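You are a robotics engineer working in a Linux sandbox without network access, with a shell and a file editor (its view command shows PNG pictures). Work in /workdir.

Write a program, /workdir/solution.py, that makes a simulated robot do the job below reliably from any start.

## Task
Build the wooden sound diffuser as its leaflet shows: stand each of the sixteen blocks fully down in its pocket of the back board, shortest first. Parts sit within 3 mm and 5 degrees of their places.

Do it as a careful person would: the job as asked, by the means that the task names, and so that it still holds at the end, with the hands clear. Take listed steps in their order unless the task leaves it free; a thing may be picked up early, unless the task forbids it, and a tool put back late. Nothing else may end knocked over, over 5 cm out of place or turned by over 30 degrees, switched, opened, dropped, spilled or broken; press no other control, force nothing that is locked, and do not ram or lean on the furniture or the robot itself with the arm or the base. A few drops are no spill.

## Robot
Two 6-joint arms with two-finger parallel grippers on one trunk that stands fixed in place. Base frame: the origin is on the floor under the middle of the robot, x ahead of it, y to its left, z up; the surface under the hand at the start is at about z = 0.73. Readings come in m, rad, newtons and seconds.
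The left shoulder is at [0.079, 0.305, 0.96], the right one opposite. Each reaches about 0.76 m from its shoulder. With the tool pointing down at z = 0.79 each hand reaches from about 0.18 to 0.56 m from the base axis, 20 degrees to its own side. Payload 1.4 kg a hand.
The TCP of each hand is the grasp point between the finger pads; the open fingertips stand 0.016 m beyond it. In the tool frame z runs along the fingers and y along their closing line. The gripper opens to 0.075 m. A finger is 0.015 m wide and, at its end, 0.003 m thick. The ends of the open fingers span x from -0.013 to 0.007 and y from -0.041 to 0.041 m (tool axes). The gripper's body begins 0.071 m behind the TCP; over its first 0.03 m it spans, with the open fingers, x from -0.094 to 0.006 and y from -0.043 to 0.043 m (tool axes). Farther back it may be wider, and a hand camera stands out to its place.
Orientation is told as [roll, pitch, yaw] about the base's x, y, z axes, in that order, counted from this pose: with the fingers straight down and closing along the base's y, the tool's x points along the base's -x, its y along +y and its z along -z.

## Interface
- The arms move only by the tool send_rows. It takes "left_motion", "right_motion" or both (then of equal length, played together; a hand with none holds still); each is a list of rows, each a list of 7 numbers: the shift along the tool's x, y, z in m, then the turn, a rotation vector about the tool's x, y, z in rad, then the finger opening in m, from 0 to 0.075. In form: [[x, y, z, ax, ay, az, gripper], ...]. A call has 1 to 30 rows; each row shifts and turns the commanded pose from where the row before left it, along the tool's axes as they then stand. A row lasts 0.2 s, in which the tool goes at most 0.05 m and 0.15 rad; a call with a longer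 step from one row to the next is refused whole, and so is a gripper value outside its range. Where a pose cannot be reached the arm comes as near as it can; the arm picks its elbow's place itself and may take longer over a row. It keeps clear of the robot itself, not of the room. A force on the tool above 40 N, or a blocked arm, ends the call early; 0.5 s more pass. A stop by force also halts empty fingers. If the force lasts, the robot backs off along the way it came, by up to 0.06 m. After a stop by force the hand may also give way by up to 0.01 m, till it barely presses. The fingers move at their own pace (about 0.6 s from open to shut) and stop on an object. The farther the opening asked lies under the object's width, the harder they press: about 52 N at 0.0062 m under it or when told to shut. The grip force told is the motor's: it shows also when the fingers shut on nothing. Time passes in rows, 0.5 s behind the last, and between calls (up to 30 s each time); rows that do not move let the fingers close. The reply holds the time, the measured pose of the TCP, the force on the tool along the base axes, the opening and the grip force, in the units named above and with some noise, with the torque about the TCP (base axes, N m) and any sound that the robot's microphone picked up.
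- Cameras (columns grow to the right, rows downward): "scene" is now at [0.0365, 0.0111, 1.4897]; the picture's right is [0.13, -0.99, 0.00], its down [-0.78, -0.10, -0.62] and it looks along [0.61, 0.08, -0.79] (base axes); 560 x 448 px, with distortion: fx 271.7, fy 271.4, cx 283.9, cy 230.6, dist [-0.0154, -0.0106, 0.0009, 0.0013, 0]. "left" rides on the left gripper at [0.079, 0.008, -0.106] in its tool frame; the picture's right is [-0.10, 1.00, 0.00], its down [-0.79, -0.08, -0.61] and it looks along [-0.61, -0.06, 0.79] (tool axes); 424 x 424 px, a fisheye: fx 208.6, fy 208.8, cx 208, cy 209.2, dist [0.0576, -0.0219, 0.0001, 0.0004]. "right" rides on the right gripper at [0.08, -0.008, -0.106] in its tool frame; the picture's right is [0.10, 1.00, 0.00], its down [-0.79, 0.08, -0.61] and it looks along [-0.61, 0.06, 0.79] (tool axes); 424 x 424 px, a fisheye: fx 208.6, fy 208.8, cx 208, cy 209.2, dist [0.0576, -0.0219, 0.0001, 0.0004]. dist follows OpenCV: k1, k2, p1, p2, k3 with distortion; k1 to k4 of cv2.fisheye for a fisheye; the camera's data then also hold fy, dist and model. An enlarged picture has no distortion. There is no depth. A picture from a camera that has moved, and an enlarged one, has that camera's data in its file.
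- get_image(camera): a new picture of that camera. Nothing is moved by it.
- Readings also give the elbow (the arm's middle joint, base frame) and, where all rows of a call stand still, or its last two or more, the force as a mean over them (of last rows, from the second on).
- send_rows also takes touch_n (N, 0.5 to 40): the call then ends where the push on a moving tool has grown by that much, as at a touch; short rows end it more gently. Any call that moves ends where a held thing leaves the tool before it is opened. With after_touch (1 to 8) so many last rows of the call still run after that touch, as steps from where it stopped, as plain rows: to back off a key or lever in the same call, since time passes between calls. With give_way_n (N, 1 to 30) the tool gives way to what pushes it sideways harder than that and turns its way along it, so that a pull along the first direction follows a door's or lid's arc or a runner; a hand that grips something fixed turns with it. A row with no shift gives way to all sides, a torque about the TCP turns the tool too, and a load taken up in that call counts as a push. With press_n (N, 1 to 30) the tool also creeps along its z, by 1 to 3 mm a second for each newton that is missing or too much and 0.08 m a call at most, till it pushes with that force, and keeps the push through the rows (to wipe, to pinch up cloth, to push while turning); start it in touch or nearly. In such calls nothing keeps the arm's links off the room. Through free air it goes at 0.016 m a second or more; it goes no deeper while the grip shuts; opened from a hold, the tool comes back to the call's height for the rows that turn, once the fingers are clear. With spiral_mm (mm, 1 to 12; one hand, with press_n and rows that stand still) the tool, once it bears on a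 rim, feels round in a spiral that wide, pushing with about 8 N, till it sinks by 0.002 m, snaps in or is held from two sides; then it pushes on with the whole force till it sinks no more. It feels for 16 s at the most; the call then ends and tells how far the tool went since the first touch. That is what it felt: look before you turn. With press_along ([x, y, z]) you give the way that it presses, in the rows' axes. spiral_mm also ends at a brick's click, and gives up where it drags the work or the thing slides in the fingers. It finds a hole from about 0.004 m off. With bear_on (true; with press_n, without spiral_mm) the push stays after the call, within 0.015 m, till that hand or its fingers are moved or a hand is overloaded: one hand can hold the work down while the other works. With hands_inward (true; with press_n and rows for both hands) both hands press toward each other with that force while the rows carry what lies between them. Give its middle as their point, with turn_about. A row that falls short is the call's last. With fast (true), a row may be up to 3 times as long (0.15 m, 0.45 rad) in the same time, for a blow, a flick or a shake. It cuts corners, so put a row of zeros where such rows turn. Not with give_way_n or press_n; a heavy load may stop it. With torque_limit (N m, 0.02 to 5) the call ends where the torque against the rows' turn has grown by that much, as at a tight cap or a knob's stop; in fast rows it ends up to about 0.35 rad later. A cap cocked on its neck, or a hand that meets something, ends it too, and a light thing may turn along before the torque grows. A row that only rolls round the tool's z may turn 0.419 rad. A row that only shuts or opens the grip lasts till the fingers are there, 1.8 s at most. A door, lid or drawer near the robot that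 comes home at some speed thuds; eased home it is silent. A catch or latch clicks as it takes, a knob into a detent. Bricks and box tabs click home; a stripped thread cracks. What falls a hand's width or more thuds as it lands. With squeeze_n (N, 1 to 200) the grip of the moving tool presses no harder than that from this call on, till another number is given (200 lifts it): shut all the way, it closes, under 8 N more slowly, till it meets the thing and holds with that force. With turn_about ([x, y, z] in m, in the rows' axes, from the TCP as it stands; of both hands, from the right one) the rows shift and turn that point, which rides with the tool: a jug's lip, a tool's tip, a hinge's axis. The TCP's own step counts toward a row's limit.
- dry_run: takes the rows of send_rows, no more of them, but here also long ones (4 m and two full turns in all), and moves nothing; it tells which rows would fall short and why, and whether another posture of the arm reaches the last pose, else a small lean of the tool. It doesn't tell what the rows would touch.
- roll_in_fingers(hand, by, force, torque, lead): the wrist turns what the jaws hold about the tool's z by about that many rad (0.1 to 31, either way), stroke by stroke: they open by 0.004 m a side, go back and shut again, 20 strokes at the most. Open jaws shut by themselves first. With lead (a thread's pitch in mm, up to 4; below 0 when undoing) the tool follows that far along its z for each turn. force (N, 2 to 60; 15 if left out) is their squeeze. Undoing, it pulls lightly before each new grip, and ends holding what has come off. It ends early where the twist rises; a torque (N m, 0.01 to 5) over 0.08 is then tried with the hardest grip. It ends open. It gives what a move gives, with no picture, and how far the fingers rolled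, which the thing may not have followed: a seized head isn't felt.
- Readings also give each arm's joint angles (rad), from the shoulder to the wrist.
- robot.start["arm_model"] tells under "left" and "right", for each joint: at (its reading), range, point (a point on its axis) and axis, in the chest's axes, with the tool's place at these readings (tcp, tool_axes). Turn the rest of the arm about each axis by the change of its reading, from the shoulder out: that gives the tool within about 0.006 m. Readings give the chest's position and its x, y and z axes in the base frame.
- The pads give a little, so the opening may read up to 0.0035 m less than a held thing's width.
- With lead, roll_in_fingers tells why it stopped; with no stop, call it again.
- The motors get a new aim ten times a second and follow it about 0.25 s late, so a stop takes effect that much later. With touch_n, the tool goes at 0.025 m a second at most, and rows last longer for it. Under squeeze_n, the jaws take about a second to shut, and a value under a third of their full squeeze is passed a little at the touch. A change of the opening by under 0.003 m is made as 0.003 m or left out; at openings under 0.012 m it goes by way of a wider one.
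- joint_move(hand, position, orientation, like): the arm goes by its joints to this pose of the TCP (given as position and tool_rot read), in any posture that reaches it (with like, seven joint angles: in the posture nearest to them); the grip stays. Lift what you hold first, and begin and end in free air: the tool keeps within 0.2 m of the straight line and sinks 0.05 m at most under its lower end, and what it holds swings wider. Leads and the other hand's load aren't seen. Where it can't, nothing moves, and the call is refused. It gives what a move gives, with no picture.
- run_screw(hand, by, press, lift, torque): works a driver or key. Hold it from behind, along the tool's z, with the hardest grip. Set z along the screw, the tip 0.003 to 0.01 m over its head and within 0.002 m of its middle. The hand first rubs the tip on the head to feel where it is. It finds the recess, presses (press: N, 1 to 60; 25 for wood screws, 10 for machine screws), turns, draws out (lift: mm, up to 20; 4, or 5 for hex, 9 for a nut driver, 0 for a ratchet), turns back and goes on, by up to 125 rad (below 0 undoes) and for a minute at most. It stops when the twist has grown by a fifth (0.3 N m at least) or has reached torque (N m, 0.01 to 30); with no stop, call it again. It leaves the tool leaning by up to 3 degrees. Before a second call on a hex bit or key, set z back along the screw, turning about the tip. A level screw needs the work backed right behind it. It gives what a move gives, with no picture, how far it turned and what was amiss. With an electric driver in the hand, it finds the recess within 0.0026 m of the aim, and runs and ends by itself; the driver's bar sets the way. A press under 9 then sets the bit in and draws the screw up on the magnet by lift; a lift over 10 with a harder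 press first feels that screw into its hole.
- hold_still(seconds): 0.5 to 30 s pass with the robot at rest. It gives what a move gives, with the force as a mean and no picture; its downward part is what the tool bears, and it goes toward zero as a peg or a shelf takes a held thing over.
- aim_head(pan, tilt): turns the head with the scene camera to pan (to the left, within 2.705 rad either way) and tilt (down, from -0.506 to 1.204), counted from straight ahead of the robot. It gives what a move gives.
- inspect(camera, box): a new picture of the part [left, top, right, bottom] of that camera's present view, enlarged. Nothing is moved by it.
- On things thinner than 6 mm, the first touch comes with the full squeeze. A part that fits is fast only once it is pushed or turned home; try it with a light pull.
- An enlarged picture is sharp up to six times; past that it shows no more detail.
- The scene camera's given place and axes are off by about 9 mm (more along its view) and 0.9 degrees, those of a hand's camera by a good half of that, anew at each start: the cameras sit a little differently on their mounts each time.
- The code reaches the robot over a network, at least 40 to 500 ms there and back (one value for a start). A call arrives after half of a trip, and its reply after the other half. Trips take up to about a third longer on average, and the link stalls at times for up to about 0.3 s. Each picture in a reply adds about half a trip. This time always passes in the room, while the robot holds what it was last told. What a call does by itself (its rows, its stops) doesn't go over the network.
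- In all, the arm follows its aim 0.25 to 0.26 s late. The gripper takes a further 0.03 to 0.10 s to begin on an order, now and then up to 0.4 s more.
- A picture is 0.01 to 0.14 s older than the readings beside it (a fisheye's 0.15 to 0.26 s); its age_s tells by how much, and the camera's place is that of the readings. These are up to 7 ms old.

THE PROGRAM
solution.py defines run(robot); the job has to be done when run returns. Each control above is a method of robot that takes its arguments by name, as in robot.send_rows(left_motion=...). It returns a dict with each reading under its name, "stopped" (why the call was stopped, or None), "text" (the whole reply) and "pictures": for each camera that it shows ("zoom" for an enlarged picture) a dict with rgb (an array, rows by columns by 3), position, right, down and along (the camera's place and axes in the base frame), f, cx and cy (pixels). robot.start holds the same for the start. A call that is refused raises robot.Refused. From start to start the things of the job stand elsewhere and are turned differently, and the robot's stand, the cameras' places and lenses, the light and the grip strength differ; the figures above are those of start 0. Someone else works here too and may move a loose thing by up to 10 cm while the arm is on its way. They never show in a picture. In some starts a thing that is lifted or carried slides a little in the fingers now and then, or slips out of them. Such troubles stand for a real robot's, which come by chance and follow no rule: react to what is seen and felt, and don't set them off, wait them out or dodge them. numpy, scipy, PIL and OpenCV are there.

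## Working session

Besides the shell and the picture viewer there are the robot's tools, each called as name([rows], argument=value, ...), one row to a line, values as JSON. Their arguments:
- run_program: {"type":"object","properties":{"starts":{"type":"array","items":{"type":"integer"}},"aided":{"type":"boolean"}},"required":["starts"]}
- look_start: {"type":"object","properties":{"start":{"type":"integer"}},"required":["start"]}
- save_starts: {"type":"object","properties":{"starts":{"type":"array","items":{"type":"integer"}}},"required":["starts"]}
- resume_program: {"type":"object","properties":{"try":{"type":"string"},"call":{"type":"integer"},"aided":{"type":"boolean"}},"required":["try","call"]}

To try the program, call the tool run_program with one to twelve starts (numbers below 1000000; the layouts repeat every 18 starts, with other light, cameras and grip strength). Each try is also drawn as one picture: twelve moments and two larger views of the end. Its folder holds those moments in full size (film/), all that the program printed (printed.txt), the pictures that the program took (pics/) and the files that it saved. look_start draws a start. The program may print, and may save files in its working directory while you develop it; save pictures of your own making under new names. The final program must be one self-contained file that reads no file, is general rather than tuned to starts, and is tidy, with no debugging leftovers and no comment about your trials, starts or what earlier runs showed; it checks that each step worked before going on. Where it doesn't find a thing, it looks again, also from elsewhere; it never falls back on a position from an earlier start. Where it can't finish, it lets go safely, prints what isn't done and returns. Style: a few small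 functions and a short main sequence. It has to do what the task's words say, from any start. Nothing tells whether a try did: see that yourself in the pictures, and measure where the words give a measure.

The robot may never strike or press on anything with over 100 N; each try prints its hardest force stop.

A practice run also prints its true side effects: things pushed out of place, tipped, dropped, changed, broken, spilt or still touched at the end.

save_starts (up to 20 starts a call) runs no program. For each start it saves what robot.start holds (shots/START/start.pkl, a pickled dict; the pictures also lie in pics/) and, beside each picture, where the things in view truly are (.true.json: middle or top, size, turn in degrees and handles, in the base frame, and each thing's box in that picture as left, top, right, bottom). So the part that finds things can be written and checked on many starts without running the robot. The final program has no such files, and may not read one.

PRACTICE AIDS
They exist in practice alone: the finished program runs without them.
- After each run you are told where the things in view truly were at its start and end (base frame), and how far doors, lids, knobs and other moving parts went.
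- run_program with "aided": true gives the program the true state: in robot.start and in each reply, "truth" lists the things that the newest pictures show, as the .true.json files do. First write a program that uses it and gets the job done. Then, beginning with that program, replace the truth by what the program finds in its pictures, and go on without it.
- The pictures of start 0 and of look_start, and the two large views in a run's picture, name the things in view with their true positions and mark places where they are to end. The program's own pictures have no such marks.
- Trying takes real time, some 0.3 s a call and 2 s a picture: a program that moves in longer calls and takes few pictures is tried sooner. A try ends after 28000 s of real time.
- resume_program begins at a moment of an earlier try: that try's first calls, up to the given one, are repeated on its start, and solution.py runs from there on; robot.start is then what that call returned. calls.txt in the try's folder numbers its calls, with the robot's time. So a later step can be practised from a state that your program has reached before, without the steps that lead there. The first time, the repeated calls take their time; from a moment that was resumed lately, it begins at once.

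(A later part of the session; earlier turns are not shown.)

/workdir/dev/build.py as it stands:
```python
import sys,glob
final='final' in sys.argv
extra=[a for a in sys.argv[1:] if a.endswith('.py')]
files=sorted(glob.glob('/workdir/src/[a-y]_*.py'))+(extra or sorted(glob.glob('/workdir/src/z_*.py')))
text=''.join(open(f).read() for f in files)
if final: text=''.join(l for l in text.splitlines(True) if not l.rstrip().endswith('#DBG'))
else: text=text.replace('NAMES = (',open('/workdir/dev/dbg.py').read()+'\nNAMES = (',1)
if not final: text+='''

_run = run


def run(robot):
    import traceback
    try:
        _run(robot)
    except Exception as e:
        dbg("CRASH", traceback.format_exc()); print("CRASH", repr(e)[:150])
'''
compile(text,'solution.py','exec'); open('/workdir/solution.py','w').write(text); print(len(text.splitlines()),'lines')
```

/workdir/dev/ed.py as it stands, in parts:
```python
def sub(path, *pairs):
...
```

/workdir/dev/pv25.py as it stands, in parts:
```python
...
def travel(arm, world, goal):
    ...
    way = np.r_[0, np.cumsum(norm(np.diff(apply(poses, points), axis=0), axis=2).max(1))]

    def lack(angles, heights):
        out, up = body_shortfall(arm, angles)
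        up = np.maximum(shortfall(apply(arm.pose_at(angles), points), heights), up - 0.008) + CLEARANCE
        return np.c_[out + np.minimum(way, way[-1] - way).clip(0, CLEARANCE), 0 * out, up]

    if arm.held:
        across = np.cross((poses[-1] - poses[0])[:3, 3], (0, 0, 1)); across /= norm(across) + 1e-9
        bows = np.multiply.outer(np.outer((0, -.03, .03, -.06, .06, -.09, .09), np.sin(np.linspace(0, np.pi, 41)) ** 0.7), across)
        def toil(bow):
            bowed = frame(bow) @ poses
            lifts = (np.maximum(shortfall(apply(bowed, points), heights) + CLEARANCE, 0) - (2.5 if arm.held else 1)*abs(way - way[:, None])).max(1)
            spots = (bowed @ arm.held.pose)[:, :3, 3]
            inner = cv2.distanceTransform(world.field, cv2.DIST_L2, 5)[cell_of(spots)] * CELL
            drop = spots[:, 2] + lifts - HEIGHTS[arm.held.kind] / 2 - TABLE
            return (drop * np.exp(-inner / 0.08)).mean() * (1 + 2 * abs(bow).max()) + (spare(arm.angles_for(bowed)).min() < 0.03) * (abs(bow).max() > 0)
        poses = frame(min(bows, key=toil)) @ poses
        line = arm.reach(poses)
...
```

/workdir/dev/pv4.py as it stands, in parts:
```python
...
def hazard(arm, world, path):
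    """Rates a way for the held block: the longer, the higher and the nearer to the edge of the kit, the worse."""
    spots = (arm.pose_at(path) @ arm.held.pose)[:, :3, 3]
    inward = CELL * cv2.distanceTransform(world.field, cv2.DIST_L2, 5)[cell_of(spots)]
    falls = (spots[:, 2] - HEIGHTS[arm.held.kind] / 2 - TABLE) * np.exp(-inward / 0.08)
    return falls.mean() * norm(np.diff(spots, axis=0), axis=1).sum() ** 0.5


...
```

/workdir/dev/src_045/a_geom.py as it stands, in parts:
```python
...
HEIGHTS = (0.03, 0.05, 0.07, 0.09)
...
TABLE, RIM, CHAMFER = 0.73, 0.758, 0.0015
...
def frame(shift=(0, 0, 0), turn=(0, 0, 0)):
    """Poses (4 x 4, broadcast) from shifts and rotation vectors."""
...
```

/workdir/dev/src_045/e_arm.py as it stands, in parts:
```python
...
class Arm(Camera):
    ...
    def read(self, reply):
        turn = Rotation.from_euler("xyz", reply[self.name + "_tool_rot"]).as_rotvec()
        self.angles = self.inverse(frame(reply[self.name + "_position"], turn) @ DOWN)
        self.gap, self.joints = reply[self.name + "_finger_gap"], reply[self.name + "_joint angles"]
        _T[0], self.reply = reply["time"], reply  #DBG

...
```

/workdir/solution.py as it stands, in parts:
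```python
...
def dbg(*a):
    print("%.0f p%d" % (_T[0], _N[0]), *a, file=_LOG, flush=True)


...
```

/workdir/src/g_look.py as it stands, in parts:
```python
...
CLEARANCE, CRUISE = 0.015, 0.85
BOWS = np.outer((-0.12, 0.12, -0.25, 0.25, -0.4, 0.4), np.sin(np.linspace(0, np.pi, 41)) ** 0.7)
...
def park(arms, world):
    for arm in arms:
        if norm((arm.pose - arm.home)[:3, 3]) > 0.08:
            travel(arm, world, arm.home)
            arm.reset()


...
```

```bash
cd /workdir/dev && pkill -f drop.py; sleep 1; cat drop_pv3.txt; echo; cat drop_pv2.txt; echo; cat drop0.txt | head -20; (MU=0.6 SR="0.006 0.3" ./dsum pv3 >> dsum_out.txt 2>&1 &) ; sleep 5; ps aux | grep drop.py | head
```

```text
0 17 57 3.0 0.0 0.0 t(-0.10,-0.25):12/0/0 d(0.14,0.17):12/0/0
1 17 54 1.8 0.2 0.0 d(-0.06,0.17):17/0/0
2 16 61 1.1 0.0 0.0 d(-0.16,0.24):17/0/0
3 19 57 1.3 0.0 0.0 
4 18 55 0.0 0.1 0.9 
5 16 62 1.3 0.0 0.0 
6 18 58 1.0 0.0 0.0 
7 17 50 1.9 0.3 0.0 
8 18 67 3.0 0.4 0.0 t(0.24,0.27):12/0/0 d(-0.02,0.20):12/0/0
9 18 52 3.4 0.1 0.0 d*(-0.07,0.24):12/0/0 t(0.15,0.12):17/0/0 d(-0.02,0.24):15/0/0
10 16 63 1.4 0.2 0.0 d(0.00,0.25):20/0/0
11 17 62 2.3 0.2 0.0 d*(0.07,0.25):15/0/0 d(-0.05,0.17):12/0/0
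12 16 64 1.3 0.0 0.0 
13 22 95 3.5 0.2 0.0 t*(0.01,0.25):12/0/0 d(-0.13,0.17):38/0/0
14 18 65 2.9 0.4 0.0 t(-0.12,0.21):15/0/0 d(-0.01,0.16):20/0/0
15 16 53 0.1 0.0 0.2 
16 17 57 4.0 0.3 0.0 t(0.15,0.17):15/0/0 d(0.01,0.18):12/0/0

0 17 58 3.6 0.0 0.0 t(-0.12,0.17):17/0/0 t(-0.10,-0.25):17/0/0
1 17 56 1.7 0.0 0.0 t(-0.12,0.17):12/0/0
2 16 62 0.8 0.0 0.0 d(-0.16,0.24):15/0/0
3 19 59 1.3 0.1 0.0 
4 18 58 0.0 0.2 0.9 
5 16 63 1.2 0.0 0.0 d(0.03,0.26):12/0/0
6 18 58 0.4 0.0 0.0 
7 17 51 2.4 0.2 0.0 t(0.16,0.14):15/0/0
8 18 68 2.6 0.4 0.0 t(0.24,0.27):12/0/0 d(-0.02,0.20):15/0/0
9 18 53 3.1 0.0 0.0 d*(-0.07,0.24):17/0/0 t(0.15,0.12):12/0/0 d(-0.02,0.24):17/0/0
10 16 64 1.3 0.2 0.0 d(0.00,0.25):20/0/0
11 17 65 2.5 0.2 0.0 d*(0.07,0.25):12/0/0 t(-0.02,0.26):12/0/0
12 16 64 1.1 0.4 0.0 
13 22 96 2.6 0.1 0.0 t*(0.01,0.25):12/0/0 d(-0.13,0.17):17/0/0
14 18 66 2.1 0.1 0.0 t(0.16,0.03):10/0/0 d(-0.01,0.16):17/0/0
15 16 54 0.3 0.0 0.4 
16 17 57 2.2 0.3 0.0 
17 17 61 0.0 0.0 0.7 

0 17 56 2.1 0.0 0.0 t(-0.12,0.17):12/0/0
1 17 55 1.4 0.0 0.0 d(-0.06,0.17):16/0/0
2 16 60 2.0 0.0 0.2 d(-0.15,0.17):20/0/0
3 19 57 2.3 0.0 0.0 d(0.00,0.22):20/0/0
4 18 56 0.0 0.2 0.0 
5 16 62 2.9 0.0 0.0 d(-0.14,0.16):16/0/0 d(0.03,0.26):16/0/0
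6 18 58 0.2 0.0 0.0 
7 17 50 1.0 0.0 0.0 d(-0.08,0.19):12/0/0
8 18 68 1.9 0.7 0.3 t(-0.13,-0.32):0/8/4 d(-0.02,0.20):16/0/0
9 18 52 1.5 0.0 0.0 d(-0.02,0.24):16/0/0
10 16 65 0.8 0.3 0.1 d(0.00,0.25):16/0/0
11 17 61 2.1 0.0 0.0 d*(0.07,0.25):12/0/0 d(-0.05,0.17):12/0/0
12 16 64 0.3 0.0 0.2 
13 22 94 2.3 0.6 0.0 t(0.02,0.17):20/0/0 d(-0.13,0.17):20/0/0
14 18 64 1.4 0.0 0.4 d(-0.01,0.16):29/0/0
15 16 52 0.0 0.0 0.6 
16 17 57 1.0 0.0 0.0 d(0.01,0.18):16/0/0
17 17 59 0.0 0.0 0.0 
agent    14814  0.0  0.0   4320  2632 ?        S    21:51   0:00 grep drop.py
```

```bash
cd /workdir/dev && pkill -f dsum; pkill -f drop.py; sleep 1; sed -i 's/falls.mean() \* norm(np.diff(spots, axis=0), axis=1).sum() \*\* 0.5/falls.mean() * norm(np.diff(spots, axis=0), axis=1).sum() ** 0.5/' pv4.py; (MU=0.6 SR="0.006 0.3" ./dsum pv4 >> dsum_out.txt 2>&1 &) ; OMP_NUM_THREADS=1 timeout 570 python c8.py 0 1 2 3 4 5 6 7 8 9 10 11 12 13 14 15 16 17
```

```text
0 . . . . . . . . . . . . . . . . . 4s
1 . . . . . . . . . . . . . . . . . 4s
2 . . . . . . . . . . . . . . . . 3s
3 call-40:22 calr-40:25 . . . . . . . . . . . . . . . . . . . 7s
4 . . . . . . . . . . . . . . . . . . 7s
5 . . . . . . . . . . . . . . . . 3s
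6 . . . . . . . . . . . . . . . . . . 6s
7 . . . . . . . . . . . . . . . . . 4s
8 . . . . . . . . . . . . . . . . . . 5s
9 call-40:50 . . . . . . . . . . . . . . . . . . 11s
10 . . . . . . . . . . . . . . . . 3s
11 . . . . . . . . . . . . . . . . . 4s
12 . . . . . . . . . . . . . . . . 3s
13 . . . . . . . . . . . . . . . . . . . . . . 14s
14 . . . . . . . . . . . . . . . . . . 5s
15 . . . . . . . . . . . . . . . . 4s
16 call-40:50 . . . . . . . . . . . . . . . . . 4s
17 . . . . . . . . . . . . . . . . . 6s
```

```bash
cd /workdir/dev && sleep 500; cat drop_pv4.txt; tail -2 dsum_out.txt
```

```text
0 17 58 3.0 0.0 0.0 t(-0.10,-0.25):12/0/0 d(0.14,0.17):12/0/0
1 17 54 1.0 0.2 0.0 
2 16 61 1.6 0.0 0.0 t(0.16,0.05):15/0/0 d(-0.16,0.24):15/0/0
3 19 58 1.4 0.0 0.0 
4 18 56 0.0 0.0 1.3 
5 16 62 1.7 0.0 0.0 
6 18 58 1.2 0.0 0.0 d(0.01,0.24):12/0/0
7 17 51 1.9 0.3 0.0 
8 18 68 3.0 0.4 0.0 t(0.24,0.27):12/0/0 d(-0.02,0.20):12/0/0
9 18 53 3.2 0.1 0.0 d*(-0.07,0.24):12/0/0 t(0.15,0.12):17/0/0 d(-0.02,0.24):15/0/0
10 16 63 1.2 0.2 0.0 d(0.00,0.25):20/0/0
11 17 64 2.5 0.2 0.0 d*(0.07,0.25):17/0/0 d(-0.05,0.17):12/0/0
12 16 64 1.3 0.0 0.0 
13 22 94 3.7 0.2 0.0 t*(0.01,0.25):12/0/0 d(-0.13,0.17):45/0/0
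14 18 67 2.6 0.4 0.0 t(-0.12,0.21):15/0/0 d(-0.01,0.16):12/0/0
15 16 54 0.3 0.0 0.2 
16 17 57 4.2 0.3 0.0 t(0.15,0.17):15/0/0 d(0.01,0.18):20/0/0
17 17 60 0.1 0.0 0.4 
pv25 18 layouts; moves 313 time 66 floor 1.68889 clutter 0.0833333 plate 0.133333
pv4 18 layouts; moves 313 time 61.2222 floor 1.88333 clutter 0.127778 plate 0.105556
```

```bash
cd /workdir/dev && ps aux | grep -c "drop.py" ; tail -3 dsum_out.txt; sed -n 1,75p ../src/g_look.py
```

```text
1
pv2 18 layouts; moves 313 time 61.8333 floor 1.62222 clutter 0.122222 plate 0.111111
pv25 18 layouts; moves 313 time 66 floor 1.68889 clutter 0.0833333 plate 0.133333
pv4 18 layouts; moves 313 time 61.2222 floor 1.88333 clutter 0.127778 plate 0.105556


# ---------------------------------------------------------------- getting about

CLEARANCE, CRUISE = 0.015, 0.85
BOWS = np.outer((-0.12, 0.12, -0.25, 0.25, -0.4, 0.4), np.sin(np.linspace(0, np.pi, 41)) ** 0.7)


def cleared(arm, line, heights):
    """A way through joint angles, lifted on ramps over all that is in it. None if the arm can't clear it."""
    points = hand_points(max(arm.gap, arm.opening))
    if arm.held:
        points = np.r_[points, apply(arm.held.pose, BLOCK_SHELL * arm.held.half)]
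    poses, floor = arm.pose_at(line), heights if arm.held else np.maximum(heights, CRUISE - CLEARANCE)
    way = np.r_[0, np.cumsum(norm(np.diff(apply(poses, points), axis=0), axis=2).max(1))]

    def lack(angles, heights):
        out, up = body_shortfall(arm, angles)
        up = np.maximum(shortfall(apply(arm.pose_at(angles), points), heights), up - 0.008) + CLEARANCE
        return np.c_[out + np.minimum(way, way[-1] - way).clip(0, CLEARANCE), 0 * out, up]

    bulge, path = np.zeros((len(line), 3)), line
    for _ in range(8):
        needed = lack(path, floor)
        if needed.max() < 0.002:
            break
        bulge = (bulge + np.maximum(needed, 0) - abs(way - way[:, None])[..., None]).max(1)
        path = arm.reach(frame(bulge) @ poses)
    return path if lack(path, heights).max() <= CLEARANCE / 2 else None


def hazard(arm, world, path):
    """Rates a way for the held block: the longer, the higher and the nearer to the edge of the kit, the worse."""
    spots = (arm.pose_at(path) @ arm.held.pose)[:, :3, 3]
    inward = CELL * cv2.distanceTransform(world.field, cv2.DIST_L2, 5)[cell_of(spots)]
    falls = (spots[:, 2] - arm.held.half.min() - TABLE) * np.exp(-inward / 0.08)
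    return falls[1:] @ norm(np.diff(spots, axis=0), axis=1)


def travel(arm, world, goal):
    """Crosses to a pose or above it. A held block stays low, so that it can't fall far, and may go round things."""
    if arm.adrift:
        arm.reset()
    lines, heights = [np.linspace(arm.angles, arm.reach(goal), 41)], world.terrain()[-1]
    if arm.held:
        poses = arm.pose_at(lines[0])
        bowed = frame(BOWS[..., None] * np.cross((poses[-1] - poses[0])[:3, 3], (0, 0, 1))) @ poses
        lines += [line for line in arm.angles_for(bowed) if spare(line).min() > 0.03]
    paths = [path for line in lines if (path := cleared(arm, line, heights)) is not None]
    if not paths:
        raise Mishap("there is no free way for the hand")
    path = min(paths, key=lambda path: hazard(arm, world, path)) if arm.held else paths[0]
    dbg("travel", arm.name, "choice", [p is path for p in paths].index(True), "of", len(paths), "z", arm.pose_at(path[::10])[:, 2, 3] * 1e3)  #DBG
    if norm((arm.pose_at(path[0]) - arm.pose)[:3, 3]) > 0.002:
        arm.slide(arm.pose_at(path[0]), 0.06, 0)
    arm.follow(path[1:], 0.1 if arm.held else 0.2)


def park(arms, world):
    for arm in arms:
        if norm((arm.pose - arm.home)[:3, 3]) > 0.08:
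            travel(arm, world, arm.home)
            arm.reset()


# ---------------------------------------------------------------- looking

WIDE_LOOK, BOARD_LOOK = ((0.03, -0.04, 0.02), 150), ((0, 0, 0.03), 55)
CLOSE_LOOKS = (((0.03, 0.12, 0.015), 105), ((0.03, -0.17, 0.015), 105))
BOARD_VIEWS = (((-0.08, 0.06, 0.14), -40, 8), ((0.02, 0, 0.17), -40, 15), ((0.02, 0, 0.19), -25, 20),
               ((-0.05, 0.03, 0.16), -15, 10), ((0.02, 0, 0.18), -55, 10))
SWEEPS = (((0.3, 0.16, 0.94), -70, 0), ((0.3, 0.25, 0.9), -20, -25), ((0.45, 0.14, 0.94), -20, 15),
          ((0.45, 0.3, 0.94), 0, 15), ((0.36, 0.32, 0.96), 50, 5))
```

```bash
cd /workdir/dev && python - <<'EOF'
from ed import sub
sub('g_look.py',
("np.outer((-0.12, 0.12, -0.25, 0.25, -0.4, 0.4), np.sin","np.outer((-0.03, 0.03, -0.06, 0.06, -0.09, 0.09), np.sin"),
("""    falls = (spots[:, 2] - arm.held.half.min() - TABLE) * np.exp(-inward / 0.08)
    return falls[1:] @ norm(np.diff(spots, axis=0), axis=1)
""","""    falls = np.maximum(spots[:, 2] - HEIGHTS[arm.held.kind] / 2 - TABLE, 0.01) * np.exp(-inward / 0.08)
    return falls.mean() * (0.3 + norm(np.diff(spots, axis=0), axis=1).sum())
"""),
("""        bowed = frame(BOWS[..., None] * np.cross((poses[-1] - poses[0])[:3, 3], (0, 0, 1))) @ poses
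""","""        across = np.cross((poses[-1] - poses[0])[:3, 3], (0, 0, 1))
        bowed = frame(BOWS[..., None] * across / (norm(across) + 1e-9)) @ poses
"""))
s=open('../src/g_look.py').read()
open('pv6.py','w').write(s[s.index('CLEARANCE, CRUISE ='):s.index('def park(')])
EOF
(MU=0.6 SR="0.006 0.3" ./dsum pv6 >> dsum_out.txt 2>&1 &) ; OMP_NUM_THREADS=1 timeout 400 python c8.py 0 1 2 3 4 5 6 7 8 9 10 11 12 13 14 15 16 17; sleep 400
```

```text
0 . . . . . . . . . . . . . . . . . 4s
1 . . . . . . . . . . . . . . . . . 3s
2 . . . . . . . . . . . . . . . . 3s
3 call-40:22 calr-40:25 . . . . . . . . . . . . . . . . . . . 6s
4 . . . . . . . . . . . . . . . . . . 6s
5 . . . . . . . . . . . . . . . . 3s
6 . . . . . . . . . . . . . . . . . . 5s
7 . . . . . . . . . . . . . . . . . 4s
8 . . . . . . . . . . . . . . . . . . 5s
9 call-40:50 . . . . . . . . . . . . . . . . . . 11s
10 . . . . . . . . . . . . . . . . 3s
11 . . . . . . . . . . . . . . . . . 3s
12 . . . . . . . . . . . . . . . . 3s
13 . . . . . . . . . . . . . . . . . . . . . . 13s
14 . . . . . . . . . . . . . . . . . . 4s
15 . . . . . . . . . . . . . . . . 4s
16 call-40:50 . . . . . . . . . . . . . . . . . 3s
17 . . . . . . . . . . . . . . . . . 6s
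```

```bash
cd /workdir/dev && sleep 150; cat drop_pv6.txt; tail -2 dsum_out.txt
```

```text
0 17 58 3.2 0.0 0.0 t(-0.10,-0.25):17/0/0 d(0.14,0.17):15/0/0
1 17 55 1.9 0.0 0.0 t(-0.12,0.17):12/0/0 t(-0.13,-0.16):15/0/0
2 16 62 1.6 0.0 0.0 t(0.16,0.05):12/0/0 d(-0.16,0.24):17/0/0
3 19 60 1.5 0.0 0.0 
4 18 56 0.1 0.3 0.4 
5 16 63 1.4 0.0 0.0 
6 18 58 0.9 0.0 0.0 
7 17 51 2.5 0.2 0.0 t(0.16,0.14):12/0/0
8 18 69 3.3 0.2 0.0 t(0.24,0.27):15/0/0 d*(0.17,0.20):15/0/0 d(-0.02,0.20):15/0/0
9 18 53 3.2 0.0 0.0 d*(-0.07,0.24):17/0/0 t(0.15,0.12):12/0/0 d(-0.02,0.24):17/0/0
10 16 64 1.2 0.2 0.0 d(0.00,0.25):20/0/0
11 17 64 2.8 0.2 0.0 d*(0.07,0.25):20/0/0
12 16 64 0.9 0.2 0.0 
13 22 96 2.4 0.0 0.0 t*(0.01,0.25):12/0/0
14 18 66 2.3 0.4 0.0 d(-0.01,0.16):17/0/0
15 16 54 0.1 0.0 0.3 
16 17 57 3.2 0.3 0.0 t(0.15,0.17):12/0/0
17 17 61 0.0 0.0 0.7 
pv4 18 layouts; moves 313 time 61.2222 floor 1.88333 clutter 0.127778 plate 0.105556
pv6 18 layouts; moves 313 time 61.7222 floor 1.80556 clutter 0.111111 plate 0.0777778
```

```bash
cd /workdir && python dev/build.py final && python dev/lint.py && cp solution.py dev/final_046.py && rm -rf dev/src_046 && cp -r src dev/src_046 && grep -c "DBG\|dbg(" solution.py; wc -l solution.py; tail -20 solution.py
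```

```text
1625 lines
undefined set()
unused {None, '_', 'run'}
attrs stored only set()
long []
0
1625 solution.py
                return
            move = next_move(arms, world, asides < 5)
            idle = 0 if move else idle + 1
            if move:
                asides = asides + 1 if move.pocket is None else 0
                carry_out(world, move)
            else:
                world.mistrust()
        except (Mishap, robot.Refused) as mishap:
            print(f"Trying anew: {mishap}.")


def run(robot):
    head, arms = Head(robot), [Arm(robot, name) for name in ("left", "right")]
    world = prepare(robot, head, arms)
    if not world:
        return print("Not done: the kit was not made out, so no block was moved.")
    build(robot, head, arms, world)
    empty = [f"{NAMES[kind]} {len(world.vacant(kind))}" for kind in range(4) if world.vacant(kind)]
    print("Not done: pockets still empty: " + ", ".join(empty) if empty else "All sixteen blocks are in their pockets.")
```

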